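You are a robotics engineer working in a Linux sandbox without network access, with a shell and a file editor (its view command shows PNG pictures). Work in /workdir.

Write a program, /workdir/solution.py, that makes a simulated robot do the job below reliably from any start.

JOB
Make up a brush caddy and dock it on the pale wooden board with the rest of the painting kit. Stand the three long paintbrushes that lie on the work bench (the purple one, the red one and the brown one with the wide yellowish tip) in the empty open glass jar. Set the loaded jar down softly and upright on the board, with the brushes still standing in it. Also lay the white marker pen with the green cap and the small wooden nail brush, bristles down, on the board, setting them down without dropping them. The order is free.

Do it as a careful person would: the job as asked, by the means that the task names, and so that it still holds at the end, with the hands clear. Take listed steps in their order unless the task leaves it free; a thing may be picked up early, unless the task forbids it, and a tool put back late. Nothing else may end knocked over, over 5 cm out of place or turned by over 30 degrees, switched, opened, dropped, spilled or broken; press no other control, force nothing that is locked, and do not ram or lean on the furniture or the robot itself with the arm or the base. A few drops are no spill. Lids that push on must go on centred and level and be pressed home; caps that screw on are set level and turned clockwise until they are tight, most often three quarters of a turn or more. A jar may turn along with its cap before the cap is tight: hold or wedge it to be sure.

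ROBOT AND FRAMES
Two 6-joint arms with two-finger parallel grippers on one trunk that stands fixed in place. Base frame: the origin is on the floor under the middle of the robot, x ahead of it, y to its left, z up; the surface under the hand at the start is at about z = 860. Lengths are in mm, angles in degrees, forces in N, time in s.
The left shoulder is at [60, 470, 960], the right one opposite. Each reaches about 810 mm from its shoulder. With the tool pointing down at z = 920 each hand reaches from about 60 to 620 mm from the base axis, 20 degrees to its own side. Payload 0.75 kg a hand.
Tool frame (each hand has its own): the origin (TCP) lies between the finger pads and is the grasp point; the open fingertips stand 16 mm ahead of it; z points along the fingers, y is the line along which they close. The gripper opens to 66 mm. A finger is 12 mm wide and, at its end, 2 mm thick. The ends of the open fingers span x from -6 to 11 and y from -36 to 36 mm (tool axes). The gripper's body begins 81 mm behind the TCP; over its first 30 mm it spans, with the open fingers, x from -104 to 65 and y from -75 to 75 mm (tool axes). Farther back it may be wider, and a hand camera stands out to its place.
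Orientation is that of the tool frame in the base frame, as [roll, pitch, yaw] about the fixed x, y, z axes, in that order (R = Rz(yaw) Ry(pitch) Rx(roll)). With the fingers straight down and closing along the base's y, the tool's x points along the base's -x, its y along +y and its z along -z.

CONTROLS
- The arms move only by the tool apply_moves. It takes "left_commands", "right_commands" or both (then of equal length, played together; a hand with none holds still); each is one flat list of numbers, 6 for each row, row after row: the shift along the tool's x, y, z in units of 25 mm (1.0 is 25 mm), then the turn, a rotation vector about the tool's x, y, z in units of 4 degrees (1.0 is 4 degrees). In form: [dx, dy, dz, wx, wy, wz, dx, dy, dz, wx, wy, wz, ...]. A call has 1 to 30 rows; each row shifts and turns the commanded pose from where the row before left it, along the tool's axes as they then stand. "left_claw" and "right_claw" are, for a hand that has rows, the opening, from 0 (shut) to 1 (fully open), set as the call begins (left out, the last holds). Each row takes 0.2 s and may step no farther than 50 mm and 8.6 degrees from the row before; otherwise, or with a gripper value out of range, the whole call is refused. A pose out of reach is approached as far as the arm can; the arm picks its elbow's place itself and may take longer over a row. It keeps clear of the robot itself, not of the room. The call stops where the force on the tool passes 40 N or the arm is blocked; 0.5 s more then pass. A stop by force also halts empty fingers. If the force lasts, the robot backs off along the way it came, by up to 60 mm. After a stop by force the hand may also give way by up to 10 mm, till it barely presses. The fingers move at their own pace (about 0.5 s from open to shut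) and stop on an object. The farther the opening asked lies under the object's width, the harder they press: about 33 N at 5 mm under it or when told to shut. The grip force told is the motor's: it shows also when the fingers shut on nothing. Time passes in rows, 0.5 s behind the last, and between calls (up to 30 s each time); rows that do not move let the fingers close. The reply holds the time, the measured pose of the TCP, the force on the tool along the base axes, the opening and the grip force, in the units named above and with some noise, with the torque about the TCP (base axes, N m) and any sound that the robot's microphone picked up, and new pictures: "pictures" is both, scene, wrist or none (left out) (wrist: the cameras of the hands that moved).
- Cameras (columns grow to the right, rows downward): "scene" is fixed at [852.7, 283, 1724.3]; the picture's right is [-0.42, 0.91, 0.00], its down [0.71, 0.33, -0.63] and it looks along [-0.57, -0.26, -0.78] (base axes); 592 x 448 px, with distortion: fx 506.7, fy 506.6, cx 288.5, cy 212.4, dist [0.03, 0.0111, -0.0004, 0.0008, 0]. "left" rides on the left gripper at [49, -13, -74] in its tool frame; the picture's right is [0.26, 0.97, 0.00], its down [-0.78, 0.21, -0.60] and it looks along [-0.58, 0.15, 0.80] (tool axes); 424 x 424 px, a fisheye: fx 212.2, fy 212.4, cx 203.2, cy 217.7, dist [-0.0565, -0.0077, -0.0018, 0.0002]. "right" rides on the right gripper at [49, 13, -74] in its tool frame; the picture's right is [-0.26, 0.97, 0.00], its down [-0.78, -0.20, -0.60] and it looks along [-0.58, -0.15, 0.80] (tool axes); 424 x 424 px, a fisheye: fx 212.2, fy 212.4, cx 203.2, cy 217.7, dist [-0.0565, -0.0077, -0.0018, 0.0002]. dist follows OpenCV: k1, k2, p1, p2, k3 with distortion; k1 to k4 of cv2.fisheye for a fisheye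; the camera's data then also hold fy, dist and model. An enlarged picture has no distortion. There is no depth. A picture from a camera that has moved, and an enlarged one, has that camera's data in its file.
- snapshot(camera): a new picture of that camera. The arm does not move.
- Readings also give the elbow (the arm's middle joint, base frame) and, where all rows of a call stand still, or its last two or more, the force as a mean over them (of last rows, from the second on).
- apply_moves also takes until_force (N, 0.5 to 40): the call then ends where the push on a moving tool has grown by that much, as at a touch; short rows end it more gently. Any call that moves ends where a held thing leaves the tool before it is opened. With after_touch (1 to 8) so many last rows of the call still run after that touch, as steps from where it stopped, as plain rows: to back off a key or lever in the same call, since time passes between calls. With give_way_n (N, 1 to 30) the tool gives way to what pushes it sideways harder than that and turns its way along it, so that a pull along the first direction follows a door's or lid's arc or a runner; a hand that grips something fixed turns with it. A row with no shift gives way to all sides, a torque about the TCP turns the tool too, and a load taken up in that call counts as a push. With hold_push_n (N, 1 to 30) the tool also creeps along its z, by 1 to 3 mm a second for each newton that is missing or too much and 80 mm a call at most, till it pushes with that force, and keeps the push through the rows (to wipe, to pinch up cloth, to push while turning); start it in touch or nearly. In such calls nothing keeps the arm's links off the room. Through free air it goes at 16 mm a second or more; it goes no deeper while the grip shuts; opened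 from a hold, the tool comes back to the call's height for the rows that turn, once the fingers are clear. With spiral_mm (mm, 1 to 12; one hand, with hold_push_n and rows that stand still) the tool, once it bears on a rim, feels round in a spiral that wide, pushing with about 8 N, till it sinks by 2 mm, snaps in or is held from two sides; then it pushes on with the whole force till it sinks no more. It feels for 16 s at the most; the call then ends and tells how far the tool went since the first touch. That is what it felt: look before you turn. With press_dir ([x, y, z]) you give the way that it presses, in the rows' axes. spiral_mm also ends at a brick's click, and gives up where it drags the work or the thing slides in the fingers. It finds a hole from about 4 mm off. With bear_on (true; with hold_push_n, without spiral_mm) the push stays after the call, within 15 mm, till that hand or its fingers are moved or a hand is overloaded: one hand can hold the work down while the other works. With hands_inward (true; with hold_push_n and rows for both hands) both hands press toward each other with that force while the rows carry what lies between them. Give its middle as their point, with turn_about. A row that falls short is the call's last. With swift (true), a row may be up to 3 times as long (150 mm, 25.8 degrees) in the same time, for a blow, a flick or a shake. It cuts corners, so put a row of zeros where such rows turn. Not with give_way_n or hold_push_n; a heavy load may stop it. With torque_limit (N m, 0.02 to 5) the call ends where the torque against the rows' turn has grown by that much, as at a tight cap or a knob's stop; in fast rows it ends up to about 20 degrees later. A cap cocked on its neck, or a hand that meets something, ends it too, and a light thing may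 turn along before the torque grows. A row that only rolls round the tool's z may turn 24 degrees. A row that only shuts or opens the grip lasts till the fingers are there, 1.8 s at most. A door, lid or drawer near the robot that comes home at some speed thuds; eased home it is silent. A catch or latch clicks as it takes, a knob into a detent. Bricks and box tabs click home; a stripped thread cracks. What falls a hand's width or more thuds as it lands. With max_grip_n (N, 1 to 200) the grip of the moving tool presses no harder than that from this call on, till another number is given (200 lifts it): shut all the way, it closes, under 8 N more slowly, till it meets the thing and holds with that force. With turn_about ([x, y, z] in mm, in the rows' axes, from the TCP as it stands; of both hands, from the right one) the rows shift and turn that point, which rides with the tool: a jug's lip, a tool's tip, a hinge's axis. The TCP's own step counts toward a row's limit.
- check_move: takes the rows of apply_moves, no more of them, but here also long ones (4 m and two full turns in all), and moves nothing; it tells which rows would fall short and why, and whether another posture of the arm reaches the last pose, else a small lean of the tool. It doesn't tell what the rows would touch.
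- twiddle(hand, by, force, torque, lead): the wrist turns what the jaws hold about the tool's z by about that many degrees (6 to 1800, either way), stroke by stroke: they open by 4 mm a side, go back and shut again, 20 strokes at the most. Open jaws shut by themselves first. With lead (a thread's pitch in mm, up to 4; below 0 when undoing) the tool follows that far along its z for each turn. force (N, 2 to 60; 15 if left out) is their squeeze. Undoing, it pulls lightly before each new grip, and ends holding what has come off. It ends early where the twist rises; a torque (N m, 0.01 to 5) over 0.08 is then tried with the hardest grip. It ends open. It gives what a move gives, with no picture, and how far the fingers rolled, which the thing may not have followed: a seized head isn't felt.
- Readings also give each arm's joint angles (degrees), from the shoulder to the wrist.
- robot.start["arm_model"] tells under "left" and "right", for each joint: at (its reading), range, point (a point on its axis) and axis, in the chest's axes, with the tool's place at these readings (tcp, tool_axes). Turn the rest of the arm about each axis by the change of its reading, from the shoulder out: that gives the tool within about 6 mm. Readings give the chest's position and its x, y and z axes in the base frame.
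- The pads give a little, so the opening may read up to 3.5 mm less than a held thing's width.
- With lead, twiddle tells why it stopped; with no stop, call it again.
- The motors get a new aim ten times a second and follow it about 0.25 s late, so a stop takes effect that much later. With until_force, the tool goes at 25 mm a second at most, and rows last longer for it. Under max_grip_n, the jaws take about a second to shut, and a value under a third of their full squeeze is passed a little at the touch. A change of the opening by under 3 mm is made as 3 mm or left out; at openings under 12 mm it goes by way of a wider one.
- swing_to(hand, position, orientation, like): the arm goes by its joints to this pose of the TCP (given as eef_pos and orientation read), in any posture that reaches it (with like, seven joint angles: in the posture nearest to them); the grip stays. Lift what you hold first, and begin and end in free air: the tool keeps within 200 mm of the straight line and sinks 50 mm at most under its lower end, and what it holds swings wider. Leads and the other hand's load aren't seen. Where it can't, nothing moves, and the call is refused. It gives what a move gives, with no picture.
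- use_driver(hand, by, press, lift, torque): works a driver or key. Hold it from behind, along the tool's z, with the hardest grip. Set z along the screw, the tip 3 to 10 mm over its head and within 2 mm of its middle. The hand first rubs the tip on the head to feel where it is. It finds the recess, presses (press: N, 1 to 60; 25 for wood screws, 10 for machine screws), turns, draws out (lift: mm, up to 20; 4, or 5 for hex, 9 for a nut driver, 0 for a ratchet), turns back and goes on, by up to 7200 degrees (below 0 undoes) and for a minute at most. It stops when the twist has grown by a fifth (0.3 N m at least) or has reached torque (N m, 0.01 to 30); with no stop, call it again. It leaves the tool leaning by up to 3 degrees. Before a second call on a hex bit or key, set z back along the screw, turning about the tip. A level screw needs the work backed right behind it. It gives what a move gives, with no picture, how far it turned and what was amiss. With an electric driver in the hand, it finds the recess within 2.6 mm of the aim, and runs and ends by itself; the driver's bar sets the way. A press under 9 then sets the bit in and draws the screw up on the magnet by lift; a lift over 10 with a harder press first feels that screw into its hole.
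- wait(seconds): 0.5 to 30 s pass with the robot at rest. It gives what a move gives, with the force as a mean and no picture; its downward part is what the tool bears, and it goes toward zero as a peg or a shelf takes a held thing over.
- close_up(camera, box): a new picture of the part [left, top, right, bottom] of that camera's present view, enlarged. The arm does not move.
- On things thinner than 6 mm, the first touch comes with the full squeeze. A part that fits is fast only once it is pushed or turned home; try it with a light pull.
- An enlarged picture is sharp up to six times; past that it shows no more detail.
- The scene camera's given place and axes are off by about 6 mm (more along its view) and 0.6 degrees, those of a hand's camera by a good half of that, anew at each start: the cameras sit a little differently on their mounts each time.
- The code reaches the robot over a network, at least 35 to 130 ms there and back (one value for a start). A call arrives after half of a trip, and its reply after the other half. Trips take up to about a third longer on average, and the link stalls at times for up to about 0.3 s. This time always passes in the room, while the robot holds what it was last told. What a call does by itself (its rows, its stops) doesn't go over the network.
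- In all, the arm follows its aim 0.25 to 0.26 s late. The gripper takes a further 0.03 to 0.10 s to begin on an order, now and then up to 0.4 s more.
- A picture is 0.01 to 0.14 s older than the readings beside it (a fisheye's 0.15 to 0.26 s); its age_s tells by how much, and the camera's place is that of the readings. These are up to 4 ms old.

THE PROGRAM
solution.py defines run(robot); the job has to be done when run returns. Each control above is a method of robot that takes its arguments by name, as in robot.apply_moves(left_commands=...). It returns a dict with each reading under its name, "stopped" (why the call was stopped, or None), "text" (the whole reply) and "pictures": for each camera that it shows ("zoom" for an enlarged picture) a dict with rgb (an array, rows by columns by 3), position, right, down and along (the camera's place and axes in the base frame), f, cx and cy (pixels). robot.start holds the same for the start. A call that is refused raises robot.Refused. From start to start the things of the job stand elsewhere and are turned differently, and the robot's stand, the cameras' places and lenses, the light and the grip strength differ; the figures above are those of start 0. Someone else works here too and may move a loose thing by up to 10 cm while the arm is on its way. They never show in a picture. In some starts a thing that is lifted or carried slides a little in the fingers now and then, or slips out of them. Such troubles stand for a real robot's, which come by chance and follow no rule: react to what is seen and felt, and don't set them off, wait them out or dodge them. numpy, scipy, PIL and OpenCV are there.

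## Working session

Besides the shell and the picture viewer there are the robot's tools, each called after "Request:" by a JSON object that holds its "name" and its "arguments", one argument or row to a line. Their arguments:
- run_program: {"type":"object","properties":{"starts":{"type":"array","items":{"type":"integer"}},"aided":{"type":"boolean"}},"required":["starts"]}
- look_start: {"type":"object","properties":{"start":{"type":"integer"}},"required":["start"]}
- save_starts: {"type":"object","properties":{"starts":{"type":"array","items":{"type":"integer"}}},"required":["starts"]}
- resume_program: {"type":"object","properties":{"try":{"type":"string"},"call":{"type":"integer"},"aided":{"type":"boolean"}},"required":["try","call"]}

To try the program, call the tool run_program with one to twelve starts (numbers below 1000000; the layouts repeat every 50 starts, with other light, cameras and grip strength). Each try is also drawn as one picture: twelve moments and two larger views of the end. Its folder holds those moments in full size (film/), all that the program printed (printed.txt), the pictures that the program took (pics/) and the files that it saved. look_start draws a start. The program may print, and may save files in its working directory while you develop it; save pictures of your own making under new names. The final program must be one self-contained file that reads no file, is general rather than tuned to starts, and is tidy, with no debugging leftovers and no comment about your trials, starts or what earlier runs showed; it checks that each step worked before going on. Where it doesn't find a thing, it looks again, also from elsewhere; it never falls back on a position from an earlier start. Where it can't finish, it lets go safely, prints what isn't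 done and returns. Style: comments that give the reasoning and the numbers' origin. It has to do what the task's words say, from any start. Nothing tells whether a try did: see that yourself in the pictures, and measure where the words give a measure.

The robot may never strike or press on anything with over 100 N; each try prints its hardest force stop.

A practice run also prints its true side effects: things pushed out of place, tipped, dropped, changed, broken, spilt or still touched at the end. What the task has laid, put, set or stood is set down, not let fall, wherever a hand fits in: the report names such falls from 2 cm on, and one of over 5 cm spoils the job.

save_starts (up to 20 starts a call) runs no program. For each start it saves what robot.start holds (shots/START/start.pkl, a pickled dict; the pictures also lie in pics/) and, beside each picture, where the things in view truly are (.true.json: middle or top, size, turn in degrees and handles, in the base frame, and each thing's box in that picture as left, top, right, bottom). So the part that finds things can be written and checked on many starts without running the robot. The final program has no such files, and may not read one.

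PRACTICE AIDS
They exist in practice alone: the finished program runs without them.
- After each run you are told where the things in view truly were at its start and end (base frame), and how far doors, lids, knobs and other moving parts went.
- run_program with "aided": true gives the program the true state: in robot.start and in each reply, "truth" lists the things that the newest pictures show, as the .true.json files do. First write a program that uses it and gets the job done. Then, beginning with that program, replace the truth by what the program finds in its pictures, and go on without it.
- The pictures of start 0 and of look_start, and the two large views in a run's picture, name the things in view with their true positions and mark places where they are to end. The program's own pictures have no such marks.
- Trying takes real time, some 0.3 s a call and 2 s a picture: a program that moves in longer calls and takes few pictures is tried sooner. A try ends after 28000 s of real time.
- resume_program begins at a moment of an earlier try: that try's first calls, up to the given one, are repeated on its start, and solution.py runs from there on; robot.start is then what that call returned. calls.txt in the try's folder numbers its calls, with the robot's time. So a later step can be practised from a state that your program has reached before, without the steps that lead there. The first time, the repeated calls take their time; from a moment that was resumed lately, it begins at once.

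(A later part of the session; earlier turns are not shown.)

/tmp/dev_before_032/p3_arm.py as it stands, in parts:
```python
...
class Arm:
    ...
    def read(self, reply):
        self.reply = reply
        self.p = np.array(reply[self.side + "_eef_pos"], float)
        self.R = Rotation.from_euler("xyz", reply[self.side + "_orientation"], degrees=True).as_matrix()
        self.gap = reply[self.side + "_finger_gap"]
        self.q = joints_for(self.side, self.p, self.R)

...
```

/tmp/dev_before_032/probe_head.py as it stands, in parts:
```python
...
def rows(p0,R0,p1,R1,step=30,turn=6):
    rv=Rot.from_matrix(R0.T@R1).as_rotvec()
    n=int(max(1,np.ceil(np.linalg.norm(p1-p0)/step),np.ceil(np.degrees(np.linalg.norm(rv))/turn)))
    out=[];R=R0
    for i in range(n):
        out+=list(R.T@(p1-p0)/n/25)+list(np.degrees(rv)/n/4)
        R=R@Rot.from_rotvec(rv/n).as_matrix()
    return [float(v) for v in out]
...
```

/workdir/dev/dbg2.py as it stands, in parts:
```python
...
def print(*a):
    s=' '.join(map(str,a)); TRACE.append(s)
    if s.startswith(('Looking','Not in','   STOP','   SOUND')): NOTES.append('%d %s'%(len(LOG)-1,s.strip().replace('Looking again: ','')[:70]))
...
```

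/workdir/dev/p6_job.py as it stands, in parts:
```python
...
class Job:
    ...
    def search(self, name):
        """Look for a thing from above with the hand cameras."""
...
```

```bash
cd /workdir && cat dev/p5_plan.py
```

```text
# ------------------------------------------------------------------ planning

class Solid:
    """Convex bodies that move as one, for measuring how near they come to points."""

    def __init__(self, bodies):
        faces = [np.unique(ConvexHull(body).equations.round(2), axis=0) for body in bodies]
        self.corners, self.faces = np.vstack(bodies), np.vstack(faces)
        self.firsts = np.cumsum([0] + [len(f) for f in faces[:-1]])

    def clearance(self, points, p=0.0, R=np.eye(3)):
        """The least distance (30 at most, below 0 inside) of the points from the bodies at a pose."""
        own = (points - p) @ R
        own = own[np.all((own > self.corners.min(0) - 30) & (own < self.corners.max(0) + 30), axis=1)]
        if not len(own):
            return 30.0
        beyond = own @ self.faces[:, :3].T + self.faces[:, 3]
        return min(np.maximum.reduceat(beyond, self.firsts, axis=1).min(), 30.0)


class Grasp:
    """A way to hold a thing: the tool's axes and place in the thing's own frame.

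    The tool's x points along `azimuth` there; it is leant by `tilt` and rolled about the thing's length."""

    def __init__(self, side, name, azimuth, tilt, roll=0):
        self.side, self.name, self.azimuth, self.tilt, self.roll = side, name, azimuth, tilt, roll
        self.axes = turn([1, 0, 0], roll) @ tool_axes(azimuth, tilt)
        self.place = THINGS[name]["grip"] - self.axes[:, 2] * THINGS[name]["ahead"]

    def rolled(self, roll):
        """The hold once the fingers have shut, which turns a long thing square to them; a round one may be rolled."""
        azimuth = self.azimuth if self.name == "jar" else 180 * round(self.azimuth / 180)
        return Grasp(self.side, self.name, azimuth, self.tilt, roll)

    def resembles(self, other):
        return ((self.side, self.name) == (other.side, other.name)
                and max(abs(wrap(self.azimuth - other.azimuth)), abs(self.tilt - other.tilt)) <= 10)

    def load(self):
        return (Sighting(self.name, np.zeros(3)).body() - self.place) @ self.axes

    def at(self, thing, above=0):
        """The tool's pose with the thing at a sighting, or that much above it."""
        return thing.place(self.place)[0] + UP * above, turn(UP, thing.yaw) @ self.axes

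    def upright(self, tip, azimuth, lean):
        """The tool's pose with a brush on end, its bristles up and leaning away from the hand."""
        R, square = turn(UP, azimuth) @ turn([0, 1, 0], lean - 90), self.rolled(0)
        own_tip = THINGS[self.name]["outline"].min(0)[0], 0, THINGS[self.name]["level"]
        return tip + R @ (square.place - own_tip), R @ square.axes


def cheapest(options):
    """The (cost, choice) pair of least cost."""
    return min(options, key=lambda option: option[0], default=(np.inf, None))


def crowding(room, wanted):
    return max(wanted - room, 0) ** 2 / wanted


# Places on the board (x, y, yaw in its frame) that leave 14 mm or more between the things, and 7 mm to the edge.
LAYOUT = {"marker": (0, -44, 0), "nail brush": (-40, 18, 140), "jar": (47, 22, 0)}
# Missing toward the edge does less harm than landing on something, by about so many mm.
EDGE_SLACK = {"marker": 2, "nail brush": 6, "jar": 4}
# A brush's way into the jar: its tip's height, how far that is toward the hand, and the lean.
# It ends almost as it will rest, with the tip at the near wall, so that it has no way to fall.
WAY_IN = [(JAR_HEIGHT + 14, 3, 5), (JAR_HEIGHT - 30, 5, 12), (11, 19, 16)]
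HOVER = 60      # from here the hand camera sees a whole brush


class Planner:
    """Chooses hands, grasps, places and routes, by their cost in reach and in room."""

    def __init__(self, scene, failed):
        self.scene, self.failed = scene, failed

    def cost(self, side, poses, hand, obstacles):
        total = 0.0
        for p, R in poses:
            q = reachable(side, p, R)
            if q is None:
                return np.inf
            # A stretched elbow, a straight wrist or a joint near its end leaves no room for corrections.
            total += (crowding(q[2], STRETCHED) * 1.5 + max(30 - q[4], 0) / 6
                      + np.maximum(12 - np.minimum(q - JOINT_LOW, JOINT_HIGH - q), 0).sum() / 6)
            # One view overrates the clutter's height, so it counts for less than known things.
            total += (crowding(hand.clearance(obstacles, p, R), 22)
                      + crowding(hand.clearance(self.scene.clutter, p, R), 22) / 4)
        return total

    def grasps(self, name):
        """(cost, grasp) for each way to pick a thing up that is within reach."""
        thing, hand = self.scene.seen[name], Solid(hand_bodies(THINGS[name]["gap"]))
        obstacles = self.scene.obstacles(name, "board" if thing.p[2] > BENCH_Z else None)
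        if name == "jar":       # from the robot's side, the hand halfway down so as to stay under the brushes
            azimuths, tilts, best, rolls = range(110, 251, 10), (-35, -45, -55), -45, [0]
        elif name in BRUSHES:   # leant toward the handle, the hand will slope down toward the jar
            azimuths, tilts, best, rolls = [180], range(-20, 26, 5), 15, [0, 10, -10, 20, -20]
        else:
            azimuths, tilts, best = [0, 180], range(-40, 31, 10), 0
            rolls = [0, 15, -15] if name == "marker" else [0]

        def rated(side, azimuth, tilt, roll):
            grasp = Grasp(side, name, azimuth, tilt, roll)
            above = self.before_jar(grasp, thing) if name == "jar" else grasp.at(thing, HOVER)
            cost = self.cost(side, [grasp.at(thing), above], hand, obstacles) + abs(tilt - best) / 10 + abs(roll) / 5
            if name == "jar":
                cost += self.blinding(hand, above)
            return cost + 3 * sum(map(grasp.resembles, self.failed)), grasp

        for side, azimuth, tilt in product(SHOULDER, azimuths, tilts):
            # The last joint can't turn all the way round; where it would have to, the hand comes askew.
            for skew in [0] if name == "jar" else (0, 16, -16):
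                cost, grasp = cheapest(rated(side, azimuth + skew, tilt, roll) for roll in rolls)
                if cost < np.inf:
                    yield cost + abs(skew) / 4, grasp
                    break

    def blinding(self, hand, pose):
        """The cost of a hand that hides the jar's mouth from the fixed camera."""
        mouth = self.scene.seen["jar"].p + UP * JAR_HEIGHT
        sight = mouth + np.outer(np.arange(40, 400, 15), unit(self.scene.overview.position - mouth))
        return min(crowding(hand.clearance(sight, *pose), 30) / 4, 8)

    @staticmethod
    def before_jar(grasp, jar):
        """The pose in front of the jar from which the fingers slide level round its neck."""
        p, R = grasp.at(jar)
        return p + 55 * heading(jar.yaw + grasp.azimuth), R

    def setting(self, grasp, spot):
        """(cost, (grasp, spot)) of the best way to set a thing down at a spot, turned as it may be."""
        name = grasp.name
        hand = Solid(hand_bodies(THINGS[name]["width"] + 10))
        obstacles = self.scene.obstacles(name, "board", "standing" if name == "jar" else None)
        options = []
        for swing, roll in product((0, 20, -20, 40, -40) if name == "jar" else (0, 180),
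                                   (0, 15, -15, 30, -30) if name == "marker" else [0]):
            hold, turned = grasp.rolled(roll), Sighting(name, spot.p, (0 if name == "jar" else spot.yaw) + swing)
            cost = self.cost(grasp.side, [hold.at(turned), hold.at(turned, 40)], hand, obstacles)
            options.append((cost + abs(roll) / 5 + abs(wrap(swing, 180)) / 40, (hold, turned)))
        return cheapest(options)

    def standing(self, grasp):
        """(cost, azimuth) of the best side from which to stand a brush in the jar."""
        jar, hand = self.scene.seen["jar"], Solid(hand_bodies(24))
        obstacles = self.scene.obstacles(grasp.name, "standing")
        options = []
        for azimuth in range(-70, 71, 10):
            poses = [grasp.upright(jar.p + UP * height, azimuth, lean) for height, lean in ((JAR_HEIGHT + 30, 5), (11, 16))]
            # Near straight ahead, both hands lean their brushes the same way, clear of the hand that comes next.
            cost = self.cost(grasp.side, poses, hand, obstacles) + abs(azimuth) / 25
            options.append((cost + (self.blinding(hand, poses[0]) if cost < np.inf else 0), azimuth))
        return cheapest(options)

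    def gauging_spot(self, grasp, azimuth):
        """A bare spot near the jar on which the held brush can be stood on end, or None."""
        jar, hand = self.scene.seen["jar"], Solid(hand_bodies(10) + [grasp.rolled(0).load()])
        obstacles, options = self.scene.obstacles(grasp.name), []
        for spot in self.scene.bare_spots(jar.p):
            # Near the jar the arm errs alike; 130 mm off, the jar can't have been pushed there meanwhile.
            distance = np.linalg.norm(spot - jar.p)
            if distance > 130:
                poses = [grasp.upright(spot + UP * height, azimuth, WAY_IN[0][2]) for height in (-20, 30)]
                options.append((self.cost(grasp.side, poses, hand, obstacles) + distance / 40, spot))
        cost, spot = cheapest(options)
        return spot if cost < 25 else None

    def best_grasp(self, name, spot=None):
        """(cost, grasp) for picking a thing up and bringing it to its place."""
        best = np.inf, None
        for cost, grasp in sorted(self.grasps(name), key=lambda option: option[0]):
            if cost < best[0]:
                onward = self.standing(grasp) if name in BRUSHES else self.setting(grasp, spot)
                best = cheapest([best, (cost + onward[0], grasp)])
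        return best

    def cost_after_docking(self, name, spots):
        """What moving a thing would cost if the jar stood on the board already."""
        later = copy.copy(self.scene)
        later.seen = dict(later.seen, jar=Sighting("jar", spots["jar"].p))
        return Planner(later, self.failed).best_grasp(name, spots.get(name))[0]

    def spots(self, mirror):
        """The layout on the board as it lies now, mirrored along its length and its width by two signs."""
        board = self.scene.seen["board"]
        return {name: Sighting(name, board.place(np.multiply((x, y), mirror))[0] + UP * BOARD_HEIGHT,
                               board.yaw + yaw * mirror[0] * mirror[1]) for name, (x, y, yaw) in LAYOUT.items()}

    def layout(self):
        """The spots that agree with what is on the board, and of those the ones that are easiest to reach."""
        seen, options = self.scene.seen, []
        laid = [name for name in LAYOUT if self.scene.on_board(name)]
        for mirror in product((1, -1), repeat=2):
            spots = self.spots(mirror)
            cost = sum(np.linalg.norm(seen[name].p - spots[name].p) for name in laid)
            if len(laid) < 2:   # the board may overhang the near edge of the bench, so the heavy jar goes far from that
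                cost += -spots["jar"].p[0] / 15 + sum(min(self.best_grasp(name, spots[name])[0], 50)
                                                      for name in LAYOUT if name in seen and name not in laid)
            options.append((cost, spots))
        return cheapest(options)[1]

    def roomiest(self, name, spots):
        """(room, spot): a thing's spot, shifted to where the others leave it the most room."""
        scene, spot = self.scene, spots[name]
        others = [scene.seen[other] if scene.on_board(other) else spots[other] for other in LAYOUT if other != name]
        points = np.vstack([other.ring(5) for other in others])
        solid, ring, options = Solid([spot.body()]), spot.ring(0), []
        for shift in View.grid(np.zeros(3), (24, 24), 2).reshape(-1, 3):
            inset = scene.seen["board"].inset(ring + shift)
            room = min(solid.clearance(points, shift), inset + EDGE_SLACK[name] * (inset > 1))
            options.append((np.linalg.norm(shift) / 20 - room, (room, Sighting(name, spot.p + shift, spot.yaw))))
        return cheapest(options)[1]

    def in_the_way(self, laid, spots):
        """If too little room is left for a thing that is still to come, the laid one that is farthest off its spot."""
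        if laid and any(self.roomiest(name, spots)[0] < 8 for name in LAYOUT if not self.scene.on_board(name)):
            return max(laid, key=lambda name: np.linalg.norm(self.scene.seen[name].p - spots[name].p))
        return None

    def route(self, arm, p, R):
        """Poses on the lowest way to a pose that keeps the hand and its load clear of everything."""
        name = arm.held and arm.held.name
        solid = Solid(arm.bodies())
        obstacles = self.scene.obstacles(name)
        wanted = 16 if name == "jar" else 28        # the lower the jar is carried, the less a slip can harm it
        if joints_for(arm.side, p, R) is None:
            raise Trouble("the %s hand cannot reach %s" % (arm.side, np.round(p)))
        options = []
        for rise, pull in product((0, 20, 40, 70, 110, 160, 220), (0, 80)):
            level = min(arm.p[2], p[2]) + rise
            stops = [(self.raised(arm.side, at, axes, level, pull), axes) for at, axes in ((arm.p, arm.R), (p, R))]
            stops.append((p, R))
            path = [arm.q]
            for at, axes in stops:
                leg = arm.route(path[-1], at, axes, 15)
                if leg is None:
                    break
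                path += leg
            else:
                cost = len(path) / 10 + pull / 40
                for at, axes in (pose_at(arm.side, q) for q in path):
                    lowest = at[2] + (solid.corners @ axes[2]).min() - BENCH_Z
                    cost += (crowding(min(solid.clearance(obstacles, at, axes), lowest), wanted)
                             + crowding(solid.clearance(self.scene.clutter, at, axes), wanted) / 4)
                options.append((cost, stops))
        if not options:
            raise Trouble("the %s hand has no way to %s" % (arm.side, np.round(p)))
        return cheapest(options)[1]

    @staticmethod
    def raised(side, p, R, level, pull):
        """A point over p at the level, drawn toward the shoulder by `pull` and as far as reach demands."""
        inward = unit(at_height(SHOULDER[side] - p, 0))
        for extra in range(0, 200, 10):
            point = at_height(p, max(p[2], level)) + inward * (pull + extra)
            q = reachable(side, point, R)
            if q is not None and q[2] > min(45, joints_for(side, p, R)[2] - 2):
                return point
        return at_height(p, max(p[2], level))
```

```bash
cd /workdir && cat dev/p6_job.py
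```

```text
# ----------------------------------------------------------------------- job

DOWN = tool_axes(180, 0)
TRIES, SEARCHES = 6, 4      # for each thing
ROUNDS = 6 * TRIES + 1
FAINT_TIP, CLEAR_TIP = 0.6, 0.9     # scores of a brush's tip: a part of the shaft alone can give the first
TOO_TIGHT = 80  # a plan of this cost has the hand about a centimetre inside something


class Job:
    def __init__(self, robot):
        self.arms = {side: Arm(robot, side) for side in SHOULDER}
        self.scene = Scene(robot, self.arms)
        self.failed = []                # grasps with which something went wrong
        self.planner = Planner(self.scene, self.failed)
        self.placed = set()             # set down on the board by the hand, and not touched since
        self.tries = Counter()          # how often each thing has been reached for
        self.searches = Counter()       # and searched for
        self.origin = None              # where the held thing was seen before it was picked up
        self.offset = np.zeros(3)       # how far from there the arm found it

    def travel(self, arm, p, R, step=35, **options):
        """Go to a pose by a clear route; the options apply to the last leg."""
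        for at, axes in self.planner.route(arm, p, R)[:-1]:
            if np.linalg.norm(at - p) > 5 and (np.linalg.norm(at - arm.p) > 5 or axes is R):
                arm.go(at, axes, step, within=8 if arm.held else None)
        arm.go(p, R, step, **options)

    def park(self):
        """Both hands back and to the sides, where they hide nothing from the fixed camera."""
        for side, arm in self.arms.items():
            p = np.array([170.0, 560.0 * SIGN[side], 1070.0])
            if np.linalg.norm(arm.p - p) > 25:
                self.travel(arm, p, DOWN, step=45)

    def calibrate(self):
        """Aim the fixed camera by the fingers; as given, it is off by up to 50 mm at the bench."""
        scene, swings = self.scene, []
        for side, arm in self.arms.items():
            p, R = np.array([450.0, 140.0 * SIGN[side], 1030.0]), tool_axes(180 - 20 * SIGN[side], -45)
            self.park()
            before = scene.close_up(p, 105)
            self.travel(arm, p, R, step=45, gap=FULL_GAP)
            shift, score = fit_fingers(scene.close_up(p, 105), before, arm.p, arm.R, arm.gap, 50)
            if score > 0.5:
                ray = arm.p - before.position
                swings.append(np.cross(unit(ray + shift), unit(ray)))
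        if swings:
            scene.aim = Rotation.from_rotvec(np.mean(swings, axis=0)).as_matrix()

    def search(self, name):
        """Look for a thing from above with the hand cameras."""
        x = 320.0 if self.searches[name] % 2 else 390.0
        for y, side in product((380.0, 140.0), SHOULDER):
            arm = self.arms[side]
            self.travel(arm, np.array([x, y * SIGN[side], 1090.0]), DOWN, gap=FULL_GAP, look="wrist")
            roughs = candidates(self.scene.apart_from(arm.view(), name), name)[:2]
            self.park()
            if self.scene.confirm(roughs):
                return
            # A clear sighting from above will do, but the brushes can be aimed only at a jar that the fixed camera sees.
            if roughs[0].score > THINGS[name]["near"] + 0.25 and name != "jar":
                self.scene.seen[name] = roughs[0]
                return

    def lift(self, arm, grasp, height):
        """Shut the fingers on a thing and raise it."""
        name, kind = grasp.name, THINGS[grasp.name]
        arm.grip(0)
        if arm.gap > kind["width"] + 1.5 or arm.reply["stopped"]:
            # A fingertip has caught on the bench or its edge, or on the jar's shoulder.
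            arm.grip(kind["gap"])
            arm.go(arm.p + UP * kind["spare"], step=2, within=1.5)
            arm.grip(0)
        if not -7 < arm.gap - kind["width"] < 8 or arm.reply["stopped"]:    # the pads give by up to 3.5 mm
            gap = arm.gap
            arm.grip(kind["gap"])
            arm.go(arm.p - arm.R[:, 2] * 50, step=10)
            raise Trouble("the fingers did not get the %s (opening %.0f mm)" % (name, gap))
        arm.held, self.origin = grasp.rolled(grasp.roll), self.scene.seen.pop(name)
        self.origin.yaw += grasp.azimuth - arm.held.azimuth
        self.offset = arm.p - arm.held.at(self.origin)[0]
        self.scene.standing.pop(name, None)
        self.placed.discard(name)
        arm.go(arm.p + UP * height, step=8, within=4)
        if not arm.holds():
            raise Trouble("the %s has left the fingers" % name)

    def home_in(self, arm, thing, reach):
        """A flat thing fitted anew in the hand camera's picture."""
        name, view = thing.name, arm.view()
        fit = scan(view, name, thing.p, reach, thing.yaw + np.arange(-8, 9), 1, axes=turn(UP, thing.yaw))[0]
        if fit.score < THINGS[name]["near"] or np.linalg.norm(fit.p - self.scene.seen[name].p) > 40:
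            if not wood_on_wood(thing):     # there it may only be too faint, and the jar must not be set on it
                self.scene.misses.append(self.scene.seen.pop(name))
            raise Trouble("the %s is not where it was" % name)
        return fit

    def pick(self, arm, grasp):
        """Pick up a thing that lies flat, homing in on it with the hand camera."""
        name, kind = grasp.name, THINGS[grasp.name]
        thing = self.scene.seen[name]
        self.travel(arm, *grasp.at(thing, HOVER), gap=kind["gap"], look="wrist")
        # The arm errs by up to 30 mm. The search goes farther along the thing, and all round a faint
        # one, so that a thing that has been moved is not taken for a partial match at its old place.
        thing = self.home_in(arm, thing, 60 if wood_on_wood(thing) else (60, 25))
        if name in BRUSHES:             # with one end hidden from the fixed camera, it may have been taken end for end
            whole = refine(arm.view(), thing, reach=25, swing=2)
            if abs(wrap(whole.yaw - thing.yaw)) > 90 and whole.lead > self.scene.seen[name].lead:
                self.scene.seen[name] = whole
                raise Trouble("the %s lies the other way round" % name)
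        arm.go(*grasp.at(thing, 22), step=15, within=3, look="wrist")
        thing = self.home_in(arm, thing, 10 if wood_on_wood(thing) else (60, 25))
        arm.go(*grasp.at(thing, 10), step=8)
        if name == "nail brush":        # held by its wood alone, so that the fingers will stay above the marker
            arm.go(*grasp.at(thing), step=5, within=2.5)
        else:                           # the fingertips have to get down to the bench
            lowest = grasp.at(thing, -15)[0][2]
            arm.touch_down(lowest)
            if grasp.roll:              # the lower finger of a rolled hand rises as they close
                arm.grip(kind["width"] + 9)
                arm.touch_down(lowest)
        self.lift(arm, grasp, 30)

    def check_jar(self):
        """A close-up of the jar, and whether the jar shows in it; if it does, it has to be where it was last seen."""
        jar = self.scene.seen["jar"]
        view = self.scene.jar_close_up(jar)
        clear = self.scene.unblocked(view)
        shows = not self.scene.hidden(clear, jar)
        if shows and fit_rim(clear, jar, 6).score < THINGS["jar"]["enough"] - 0.1:
            raise Trouble("the jar is not where it was")
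        return view, shows

    def pick_jar(self, arm, grasp):
        """Take the jar by its neck, which the fingers clear by 4 mm a side."""
        jar, reach = self.scene.seen["jar"], 26
        level = jar.p[2]        # the arm reads its height better than the hand camera tells it
        self.travel(arm, *self.planner.before_jar(grasp, jar), gap=FULL_GAP, within=3, look="wrist")
        # Without the fixed camera's word, the first match has to be better than any chance one.
        needed = THINGS["jar"]["near"] if self.check_jar()[1] else 0.3
        # The hand points some degrees off its reading and so drifts as it slides in: it looks again on the way.
        for distance in (30, 14, 0):
            jar = fit_jar(arm.view(), jar, reach)
            if jar.score < needed:
                raise Trouble("the jar does not show between the fingers")
            (p, R), reach, needed = grasp.at(jar, level - jar.p[2]), 8, THINGS["jar"]["near"]
            arm.go(p + distance * heading(grasp.azimuth), R, step=7, within=2, look="wrist" if distance else None)
        self.lift(arm, grasp, 18)

    @staticmethod
    def lower(arm, p, R):
        """Bring the held thing down over a pose till it bears."""
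        arm.go(p + UP * 20, R, step=6, within=2.5)
        arm.go(p + UP * 14, R, step=3)
        if not arm.touch_down(p[2] - 35) or not arm.holds():
            raise Trouble("the %s did not come to rest" % arm.held.name)

    def let_go(self, arm, spot):
        """Open just enough to free the thing that rests at a spot, and draw back."""
        name, scene = spot.name, self.scene
        arm.grip(min(THINGS[name]["width"] + 12, FULL_GAP))
        arm.held = None
        scene.seen[name] = Sighting(name, spot.p, 0 if name == "jar" else spot.yaw)
        scene.standing.pop(name, None)
        if name == "jar":
            scene.standing = {brush: azimuth + spot.yaw for brush, azimuth in scene.standing.items()}
        arm.go(arm.p - arm.R[:, 2] * 60, step=10)

    def over_origin(self, arm):
        """Bring the held thing back to just above where it came from."""
        p, R = arm.held.at(self.origin, 25)
        self.travel(arm, p + self.offset, R, step=12 if arm.held.name == "jar" else 25)

    def put_back(self):
        """Empty the hands after a step that went wrong."""
        for arm in self.arms.values():
            if arm.holds():
                self.over_origin(arm)
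                p, R = arm.held.at(self.origin)
                self.lower(arm, p + self.offset, R)
                self.let_go(arm, self.origin)
            elif arm.held:
                arm.grip(THINGS[arm.held.name]["gap"])
                arm.held = None

    def laid(self):
        return [name for name in LAYOUT if name in self.placed and self.scene.on_board(name, overhang=6)]

    def load_error(self, spot, height):
        """How far beside a spot the held thing appears, if it is that high over it; nothing if the hand hides it."""
        believed = Sighting(spot.name, spot.p + UP * height, spot.yaw)
        if spot.name == "jar":
            fit = fit_rim(self.scene.jar_close_up(believed), believed, 18)
        else:
            view = self.scene.close_up(believed.p + UP * 15, 95)
            fit = scan(view, spot.name, believed.p, 26, believed.yaw + np.array([-3, 0, 3]), 1)[0]
        return (fit.p - believed.p) * (fit.score > 0.3)     # the fingers always hide a part

    def set_down(self, arm, spot, p, R):
        """Set the held thing on its spot, for which the tool should come to about that pose."""
        # In the air its height is as unsure as its place, so it is taken to be at the nearest point of its line of sight.
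        error, sight = self.load_error(spot, arm.p[2] - p[2]), unit(spot.p - self.scene.overview.position)
        self.lower(arm, at_height(arm.p - error + sight * (sight @ error), p[2]), R)
        # At rest its height is known.
        error = self.load_error(spot, 0)
        if np.linalg.norm(error) > 6:
            p = arm.p - error
            arm.go(arm.p + UP * 20, R, step=6)
            self.lower(arm, p, R)
        self.let_go(arm, spot)

    def bring_to_board(self, arm, grasp, spots):
        """Set the held thing down on the board, which is checked once more from just above it."""
        name, scene = grasp.name, self.scene
        # The arm errs in height as it did at the pick; sideways only if the hand goes neither far nor round.
        offset = self.offset * (1 if name == "jar" else UP)
        for _ in range(3):
            cost, way = self.planner.setting(grasp, self.planner.roomiest(name, spots)[1])
            if cost == np.inf:
                break
            hold, spot = way
            p, R = hold.at(spot)
            self.travel(arm, p + offset + UP * 25, R, step=12 if name == "jar" else 20, within=4)
            if not scene.board_moved():
                self.set_down(arm, spot, p + offset, R)
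                self.placed.add(name)
                return
            self.over_origin(arm)
            scene.survey()
            if "board" not in scene.seen:
                break
            spots = self.planner.layout()
        raise Trouble("the %s cannot be brought to the board" % name)

    def gauge(self, arm, grasp, azimuth):
        """How much higher the held brush's tip is than the readings put it, felt by standing it on the bench.

        That may be 20 mm either way, and one camera can't tell it from an error to the side."""
        spot = self.planner.gauging_spot(grasp, azimuth)
        if spot is None:
            return 0.0
        p, R = grasp.upright(spot, azimuth, WAY_IN[0][2])
        self.travel(arm, p + UP * 45, R, step=30, within=6)
        arm.go(p + UP * 25, R, step=8)
        touched = arm.touch_down(p[2] - 28)
        error = p[2] - arm.p[2]
        arm.go(p + UP * 60, R, step=20)
        if not touched or not arm.holds() or error < -30:
            raise Trouble("the %s has slipped in the fingers" % grasp.name)
        return error

    def sight_tip(self, arm, pose, tip, azimuth, before, reach=35):
        """How far the held brush's tip appears from `tip`, where the pose should put it, and the score."""
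        view = self.check_jar()[0]
        p, R = pose
        believed = arm.p + arm.R @ R.T @ (tip - p)
        return fit_tip(view, before, believed, turn(heading(azimuth + 90), WAY_IN[0][2]) @ UP, reach)

    def tip_error(self, arm, grasp, azimuth, error, before):
        """Hold the brush on end beside the jar's mouth and see how far its tip is off to the side, and how surely."""
        jar, lean = self.scene.seen["jar"], WAY_IN[0][2]
        axis = turn(heading(azimuth + 90), lean) @ UP

        def paleness(tip):      # the dark handle shows best against the bench, the brightest thing in blue
            axes = np.column_stack([axis, unit(np.cross(axis, before.position - tip))])
            colours, seen = before.sample(View.grid(tip + 25 * axis, (55, 14), 2, axes))
            return np.mean(np.minimum(colours[..., 2], 1) * seen)

        tips = [jar.p + UP * (JAR_HEIGHT + 25) + 45 * heading(azimuth + swing) for swing in range(120, 241, 30)]
        tips = [tip for tip in tips if reachable(arm.side, *grasp.upright(tip - error, azimuth, lean)) is not None]
        best = None, 0.0
        for tip in sorted(tips, key=paleness, reverse=True)[:3]:
            pose = grasp.upright(tip - error, azimuth, lean)
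            self.travel(arm, *pose, step=30, within=4)
            best = max(best, self.sight_tip(arm, pose, tip, azimuth, before), key=lambda sighting: sighting[1])
            if best[1] > CLEAR_TIP:
                break
        if best[1] < FAINT_TIP:
            raise Trouble("the tip of the %s does not show" % grasp.name)
        return best

    def aim_at_jar(self, arm, grasp, azimuth, before):
        """Bring the held brush's tip over the jar's mouth; gives the poses that lead in from there."""
        scene, jar = self.scene, self.scene.seen["jar"]
        error = UP * self.gauge(arm, grasp, azimuth)
        shift, surety = self.tip_error(arm, grasp, azimuth, error, before)
        # Each brush goes in beside those before it, not onto them.
        foot = jar.p + heading(azimuth + 90) * SIGN[arm.side] * 8 * min(len(scene.standing), 1)
        tips = [(foot + UP * height - heading(azimuth) * near, lean) for height, near, lean in WAY_IN]
        # Over the mouth, standing brushes may hide the tip, which looks like an error along the line
        # of sight. So after a clear sighting beside the jar, it is only checked across that line.
        reach = (3, 20) if surety > CLEAR_TIP else 35
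        for _ in range(3):
            error = error + shift
            poses = [grasp.upright(tip - error, azimuth, lean) for tip, lean in tips]
            arm.go(*poses[0], step=15, within=3)
            shift, score = self.sight_tip(arm, poses[0], tips[0][0], azimuth, before, reach)
            if score < CLEAR_TIP or np.linalg.norm(shift) < 5:
                return poses
        raise Trouble("the tip of the %s does not stay over the jar" % grasp.name)

    def lower_into_jar(self, arm, poses):
        """Lower the brush till its tip is about 5 mm above the jar's floor, let go and draw back."""
        try:
            arm.go(*poses[1], step=10)
            arm.go(*poses[2], step=8)
            if arm.p[2] > poses[2][0][2] + 12:
                raise Trouble("the %s does not go into the jar" % arm.held.name)
        except Trouble:
            if arm.holds():
                for pose in poses[1::-1]:
                    arm.go(*pose, step=10)
                raise
        arm.grip(24)
        arm.held = None
        arm.go(arm.p - arm.R[:, 2] * 70, step=15)

    def stand_in_jar(self, arm, grasp):
        """Pick a brush up and stand it in the jar, handle first."""
        name, scene = grasp.name, self.scene
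        # The backdrop against which the tip will be sighted, taken while no hand is in front of it.
        before = scene.unblocked(scene.jar_close_up(scene.seen["jar"])).without([scene.seen[name].body(3)])
        azimuth = self.planner.standing(grasp)[1]
        self.pick(arm, grasp)
        poses = self.aim_at_jar(arm, grasp, azimuth, before)
        scene.standing[name] = azimuth      # from here on, even a slip would leave it in the jar
        self.placed.discard("jar")          # the jar is to be set down with all three in it
        self.lower_into_jar(arm, poses)

    def move(self, grasp, spots):
        """Pick a thing up and bring it to its place."""
        arm = self.arms[grasp.side]
        if grasp.name in BRUSHES:
            self.stand_in_jar(arm, grasp)
        else:
            (self.pick_jar if grasp.name == "jar" else self.pick)(arm, grasp)
            self.bring_to_board(arm, grasp, spots)

    def undone(self):
        done = self.laid() + [name for name in self.scene.standing if name not in self.scene.seen]
        return [name for name in ("marker", "nail brush", *BRUSHES, "jar") if name not in done]

    def step(self):
        """Look at the bench and move the thing that is easiest now; False if there is none left to try.

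        The board's things come first, while the hand has room there, and the jar comes last."""
        scene, planner = self.scene, self.planner
        self.put_back()
        self.park()
        scene.survey()
        for name in dict.fromkeys(["board", "jar", *self.undone()]):
            if name not in scene.seen and self.searches[name] < SEARCHES:
                self.searches[name] += 1
                self.search(name)
        spots = {}
        if "board" in scene.seen:
            spots = planner.layout()
            self.placed.discard(planner.in_the_way([name for name in self.laid() if self.tries[name] < 3], spots))
        plans = {name: planner.best_grasp(name, spots.get(name)) for name in self.undone()
                 if self.tries[name] < TRIES and name in scene.seen and ("jar" in scene.seen if name in BRUSHES else spots)}
        plans = {name: plan for name, plan in plans.items() if plan[0] < TOO_TIGHT}
        jar_plan = plans.pop("jar", (np.inf, None))
        order = {"marker": 0, "nail brush": 10}
        _, name = cheapest((plans[name][0] + order.get(name, 20) + 8 * self.tries[name], name) for name in plans)
        cost, grasp = plans.get(name, (np.inf, None))
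        # A jar that stands out of a hand's reach, or in its way, is brought to the board first.
        if cost > 7 and jar_plan[0] < np.inf and (
                cost == np.inf or not scene.on_board("jar") and planner.cost_after_docking(name, spots) < cost - 6):
            cost, grasp = jar_plan
        if cost == np.inf:
            return False
        self.tries[grasp.name] += 1
        self.failed.append(grasp)       # till it has worked
        self.move(grasp, spots)
        self.failed.pop()
        return True


def run(robot):
    job = Job(robot)

    def attempt(action):
        """What the action returns, or True if it went wrong, so that the work goes on."""
        try:
            return action()
        except (Trouble, robot.Refused) as trouble:
            print("Looking again:", trouble)
            return True

    attempt(job.calibrate)
    for _ in range(ROUNDS):
        if not attempt(job.step):
            break
    attempt(job.put_back)
    attempt(job.park)
    undone = job.undone()
    print("Not in place: " + ", ".join(undone) if undone else "The caddy and the kit are on the board.")
```

```bash
cd /workdir && sed -n 1,75p runs/034_start459/trace.txt | cut -c1-220
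```

```text
1 calibrate 
  5 fit_fingers -> [ 3.5 -0.7  0. ] 0.89 
  9 fit_fingers -> [14.7  0.   0. ] 0.83 
11 survey 
  12 inspect -> <board [295.  38. 860.] y83 s0.82 err [-1.  2.] 1> 
  13 inspect -> <jar [503.2  50.  860. ] y0 s0.77 err [-0.8  2. ] 0> 
  14 inspect -> <nail brush [ 299.5 -235.5  860. ] y78 s0.88 err [0.5 5.5] 0> 
  15 inspect -> <marker [262.5 282.5 860. ] y261 s0.83 err [ 1.5 -0.5] -1> 
  16 inspect -> <brown brush [ 346.  -107.5  860. ] y350 s1.17 err [2.  5.5] 0 lead 0.76> 
  17 inspect -> <red brush [372. 284. 860.] y68 s1.10 err [ 2. -1.] -1 lead 0.48> 
  18 inspect -> <red brush [372. 284. 860.] y68 s1.10 err [ 2. -1.] -1 lead 0.48> 
  19 inspect -> <purple brush [441. 270. 860.] y270 s1.00 err [1. 0.] 0 lead 0.31> 
  19 in_the_way -> None 
20 pick   <left marker az0 t0 r0>
  20 home_in -> <marker [267.5 288.8 860. ] y265 s0.81 err [6.5 5.8] 3> 
  21 home_in -> <marker [265.4 287.  860. ] y265 s0.80 err [4.4 4. ] 3> 
  25 touch_down -> True z 875.6 gap 42.0 F [0.6, -0.6, 14.0]
   STOP 26 stopped in row 1 (left hand): the force on the tool passed its limit at 40 N (the readings are from after the stop); the commanded pose is now the measured one
  26 grip -> 34.8 z 875.9
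  31 grip -> 15.6 z 879.6
  32 lift -> None gap 15.6
33 bring_to_board   <left marker az0 t0 r0> 
  32 roomiest -> 13.48 <marker [251.3  47.4 878. ] y83 s0.00 err [  -8.7 -234.6] -178> 
  36 board_moved -> False 
37 set_down   <marker [251.3  47.4 878. ] y83 s0.00 err [3.3 2.4] 5> [251.6  49.3 897.6] 
  37 scan -> <marker [250.3  45.4 899.9] y80 s0.59 err [2.3 0.4] 2> 
  37 load_error -> [-1. -2.  0.] 
  41 touch_down -> True z 900.1 gap 15.5 F [2.1, -3.9, 8.1] ([250.0, 46.0, 890.0], 79.0, 3, [877.0, 903.0])
  42 scan -> <marker [247.3  45.4 878. ] y80 s0.67 err [-2.7 -0.6] 1> 
  42 load_error -> [-4. -2.  0.] 
46 survey 
  47 inspect -> <marker [249.3  47.4 878. ] y79 s0.77 err [-0.7  2.4] 0> 
  47 in_the_way -> None 
48 pick   <right nail brush az0 t0 r0>
  48 home_in -> <nail brush [ 301.7 -234.9  860. ] y79 s0.90 err [2.7 6.1] 1> 
  49 home_in -> <nail brush [ 299.3 -236.5  860. ] y77 s0.90 err [0.3 4.5] -1> 
  52 grip -> 35.1 z 890.9
  53 lift -> None gap 35.1
54 bring_to_board   <right nail brush az0 t0 r0> 
  53 roomiest -> 14.40 <nail brush [306.   -1.9 878. ] y-57 s0.00 err [  8.  239.1] 45> 
  59 board_moved -> False 
60 set_down   <nail brush [306.   -1.9 878. ] y-57 s0.00 err [-1.   5.1] -1> [306.   -1.9 908.9] 
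  60 scan -> <nail brush [306.   -3.9 903.6] y-54 s0.40 err [-1.   3.1] 2> 
  60 load_error -> [ 0. -2.  0.] 
  65 touch_down -> True z 908.5 gap 35.0 F [3.8, 7.8, 10.1] ([307.0, -3.0, 895.0], -56.0, 2, [878.0, 913.0])
  66 scan -> <nail brush [315.    1.1 878. ] y-54 s0.37 err [8.  4.1] 2> 
  66 load_error -> [9. 3. 0.] 
  73 touch_down -> True z 908.4 gap 35.0 F [5.0, 11.1, 5.9] ([301.0, -4.0, 895.0], -57.0, 0, [878.0, 912.0])
78 survey 
  79 inspect -> <nail brush [310.    1.1 878. ] y-58 s0.53 err [9.  5.1] -1> 
  79 in_the_way -> None 
80 stand_in_jar   <left purple brush az180 t15 r0>
  80 standing -> 0.00 0 
81 pick   <left purple brush az180 t15 r0>
  81 home_in -> <purple brush [444. 277. 860.] y274 s0.85 err [4. 7.] 4> 
  81 refine -> <purple brush [444. 277. 860.] y274 s0.91 err [4. 7.] 4 lead 0.24> 
  82 home_in -> <purple brush [441.9 277.9 860. ] y274 s0.81 err [1.9 7.9] 4> 
  85 touch_down -> True z 878.1 gap 33.3 F [2.6, -1.6, 9.9]
  86 grip -> 8.3 z 877.9
  88 lift -> None gap 8.3
  89 gauging_spot -> [503.2 200.  860. ] 
  94 touch_down -> True z 986.3 gap 8.3 F [2.2, -1.5, 8.6] ([509.0, 207.0, 961.0], -18.0, 80, [859.0, 1064.0])
  95 gauge -> -0.01 
  99 hidden -> False jar
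  99 fit_rim -> <jar [503.2  50.  860. ] y0 s0.76 err [-0.8  2. ] 0> 
  99 fit_tip -> [-12.1  11.7   0. ] 1.00 
  102 hidden -> True jar
  102 fit_tip -> [-1.  -1.2  0. ] 0.92 
  102 aim_at_jar ->  true tip rel rim [-1.9 -0.5 18.8]
103 lower_into_jar   
  106 lower_into_jar -> None [([527.0, 41.0, 955.0], -12.0, 60, [863.0, 1046.0]), ([504.0, 48.0, 903.0], 158.0, 0, [860.0, 946.0])]
108 survey 
  108 has_fallen -> False <purple brush [612.5 -34.5 860. ] y238 s0.25 err [ 85.5 -75.5] -110 lead 0.22>
  108 has_fallen -> False <purple brush [565.5   8.5 860. ] y309 s0.14 err [ 38.5 -32.5] -39 lead 0.03>
  108 has_fallen -> False <purple brush [580.  -67.5 860. ] y460 s0.06 err [  53.  -108.5] 112 lead 0.11>
```

```bash
cd /workdir && grep -n "THINGS = " -A 32 dev/p2_vision.py | cut -c1-170; python3 - <<'E'
import glob,re
n=0;rows=[]
for f in sorted(glob.glob('runs/0[23]*_start*/trace.txt')):
    L=open(f).read().split('\n')
    for i,l in enumerate(L):
        if re.match(r'\d+ pick +<\w+ marker',l):
            blk=[]
            for m in L[i+1:]:
                if not m.startswith(' '): break
                blk.append(m)
            g=[re.search(r'grip -> ([\d.]+) z ([\d.]+)',m) for m in blk]
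            g=[(float(x[1]),float(x[2])) for x in g if x]
            if not g: continue
            n+=1
            stop=any('STOP' in m for m in blk)
            h=[m for m in blk if 'home_in' in m][-1]
            if stop or len(g)>1: print(f.split('/')[1],l.split('<')[1],stop,g,h[14:70])
            else: rows.append(g[0])
import numpy as np
print(n,np.percentile(rows,[0,10,50,90,100],axis=0))
E
grep -l STOP runs/0[23]*_start*/trace.txt | wc -l; ls -d runs/0[23]*_start* | wc -l; grep -h -B3 STOP runs/02[5-9]*_start*/trace.txt runs/03*_start*/trace.txt | cut -c1-130 | head -50
```

```text
37:THINGS = {
38-    "board": dict(cue="wood", level=BOARD_HEIGHT, height=BOARD_HEIGHT, enough=0.4, near=0.35, outline=slab(180, 130, 1)),
39-    "jar": dict(cue="glass", level=JAR_HEIGHT - 1, height=JAR_HEIGHT, enough=0.45, near=0.22, outline=circle(JAR_RADIUS),
40-                grip=(0, 0, 83), ahead=7, width=2 * RIM_RADIUS, gap=66, spare=7),
41-    "nail brush": dict(cue="wood", level=32, height=34, enough=0.5, near=0.4, outline=slab(95, 36, 12),
42-                       grip=(0, 0, 25), ahead=7, width=36, gap=62, spare=3),
43-    "marker": dict(cue="green", level=9, height=18, enough=0.55, near=0.35, outline=rod((-67.5, 18), (67.5, 18)),
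44-                   grip=(2, 0, 9), ahead=7, width=18, gap=42, spare=4),
45-    "purple brush": dict(HANDLE, grip=(20, 0, 5), hue=(0.22, 0.17), outline=rod(
46-        (-103, 3.5), (-45, 9), (-10, 10), (45, 9.5), (83, 14), (103, 16))),
47-    "red brush": dict(HANDLE, grip=(26, 0, 5), hue=(0.56, 0.1), outline=rod(
48-        (-97, 2.5), (-45, 7), (0, 9.5), (50, 9), (82, 13), (97, 14))),
49-    "brown brush": dict(HANDLE, grip=(18, 0, 5), hue=(0.22, -0.25), outline=rod(
50-        (-99.5, 3), (-35, 9.5), (30, 9.5), (66, 14), (90, 22), (99.5, 18))),
51-}
52-BRUSHES = ["purple brush", "red brush", "brown brush"]
53-
54-
55-class Sighting:
56-    """Where a thing was seen: `p` is the point of its support under its middle."""
57-
58-    def __init__(self, name, p, yaw=0.0, score=0.0):
59-        self.name, self.p, self.yaw, self.score = name, np.asarray(p, float), float(yaw), float(score)
60-        self.lead = 0.0         # how much better a brush fits this way round than end for end
61-
62-    def place(self, points):
63-        """Points of the thing's own frame in the base frame."""
64-        points = np.atleast_2d(np.asarray(points, float))
65-        return self.p + points @ turn(UP, self.yaw)[:, :points.shape[1]].T
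66-
67-    def body(self, margin=0.0):
68-        """Corners of the prism that holds the thing, `margin` wider all round."""
69-        outline = THINGS[self.name]["outline"]
2
84
  20 scan -> <marker [318.6 272.6 860. ] y255 s0.78 err [1.6 3.6] -4> 
  23 touch_down -> True z 876.0 gap 42.1 F [2.0, -1.4, 13.8]
   ~24 marker pen by [-8.  1.  0.] to [309.0, 270.0, 869.0] yaw -101.0 -102.0 tilt 3
   STOP 24 stopped in row 1 (left hand): the force on the tool passed its limit at 40 N (the readings are from after the stop); th
--
  20 home_in -> <marker [267.5 288.8 860. ] y265 s0.81 err [6.5 5.8] 3> 
  21 home_in -> <marker [265.4 287.  860. ] y265 s0.80 err [4.4 4. ] 3> 
  25 touch_down -> True z 875.6 gap 42.0 F [0.6, -0.6, 14.0]
   STOP 26 stopped in row 1 (left hand): the force on the tool passed its limit at 40 N (the readings are from after the stop); thTraceback (most recent call last):
  File "<stdin>", line 16, in <module>
IndexError: list index out of range
grep: runs/02[5-9]*_start*/trace.txt: No such file or directory
```

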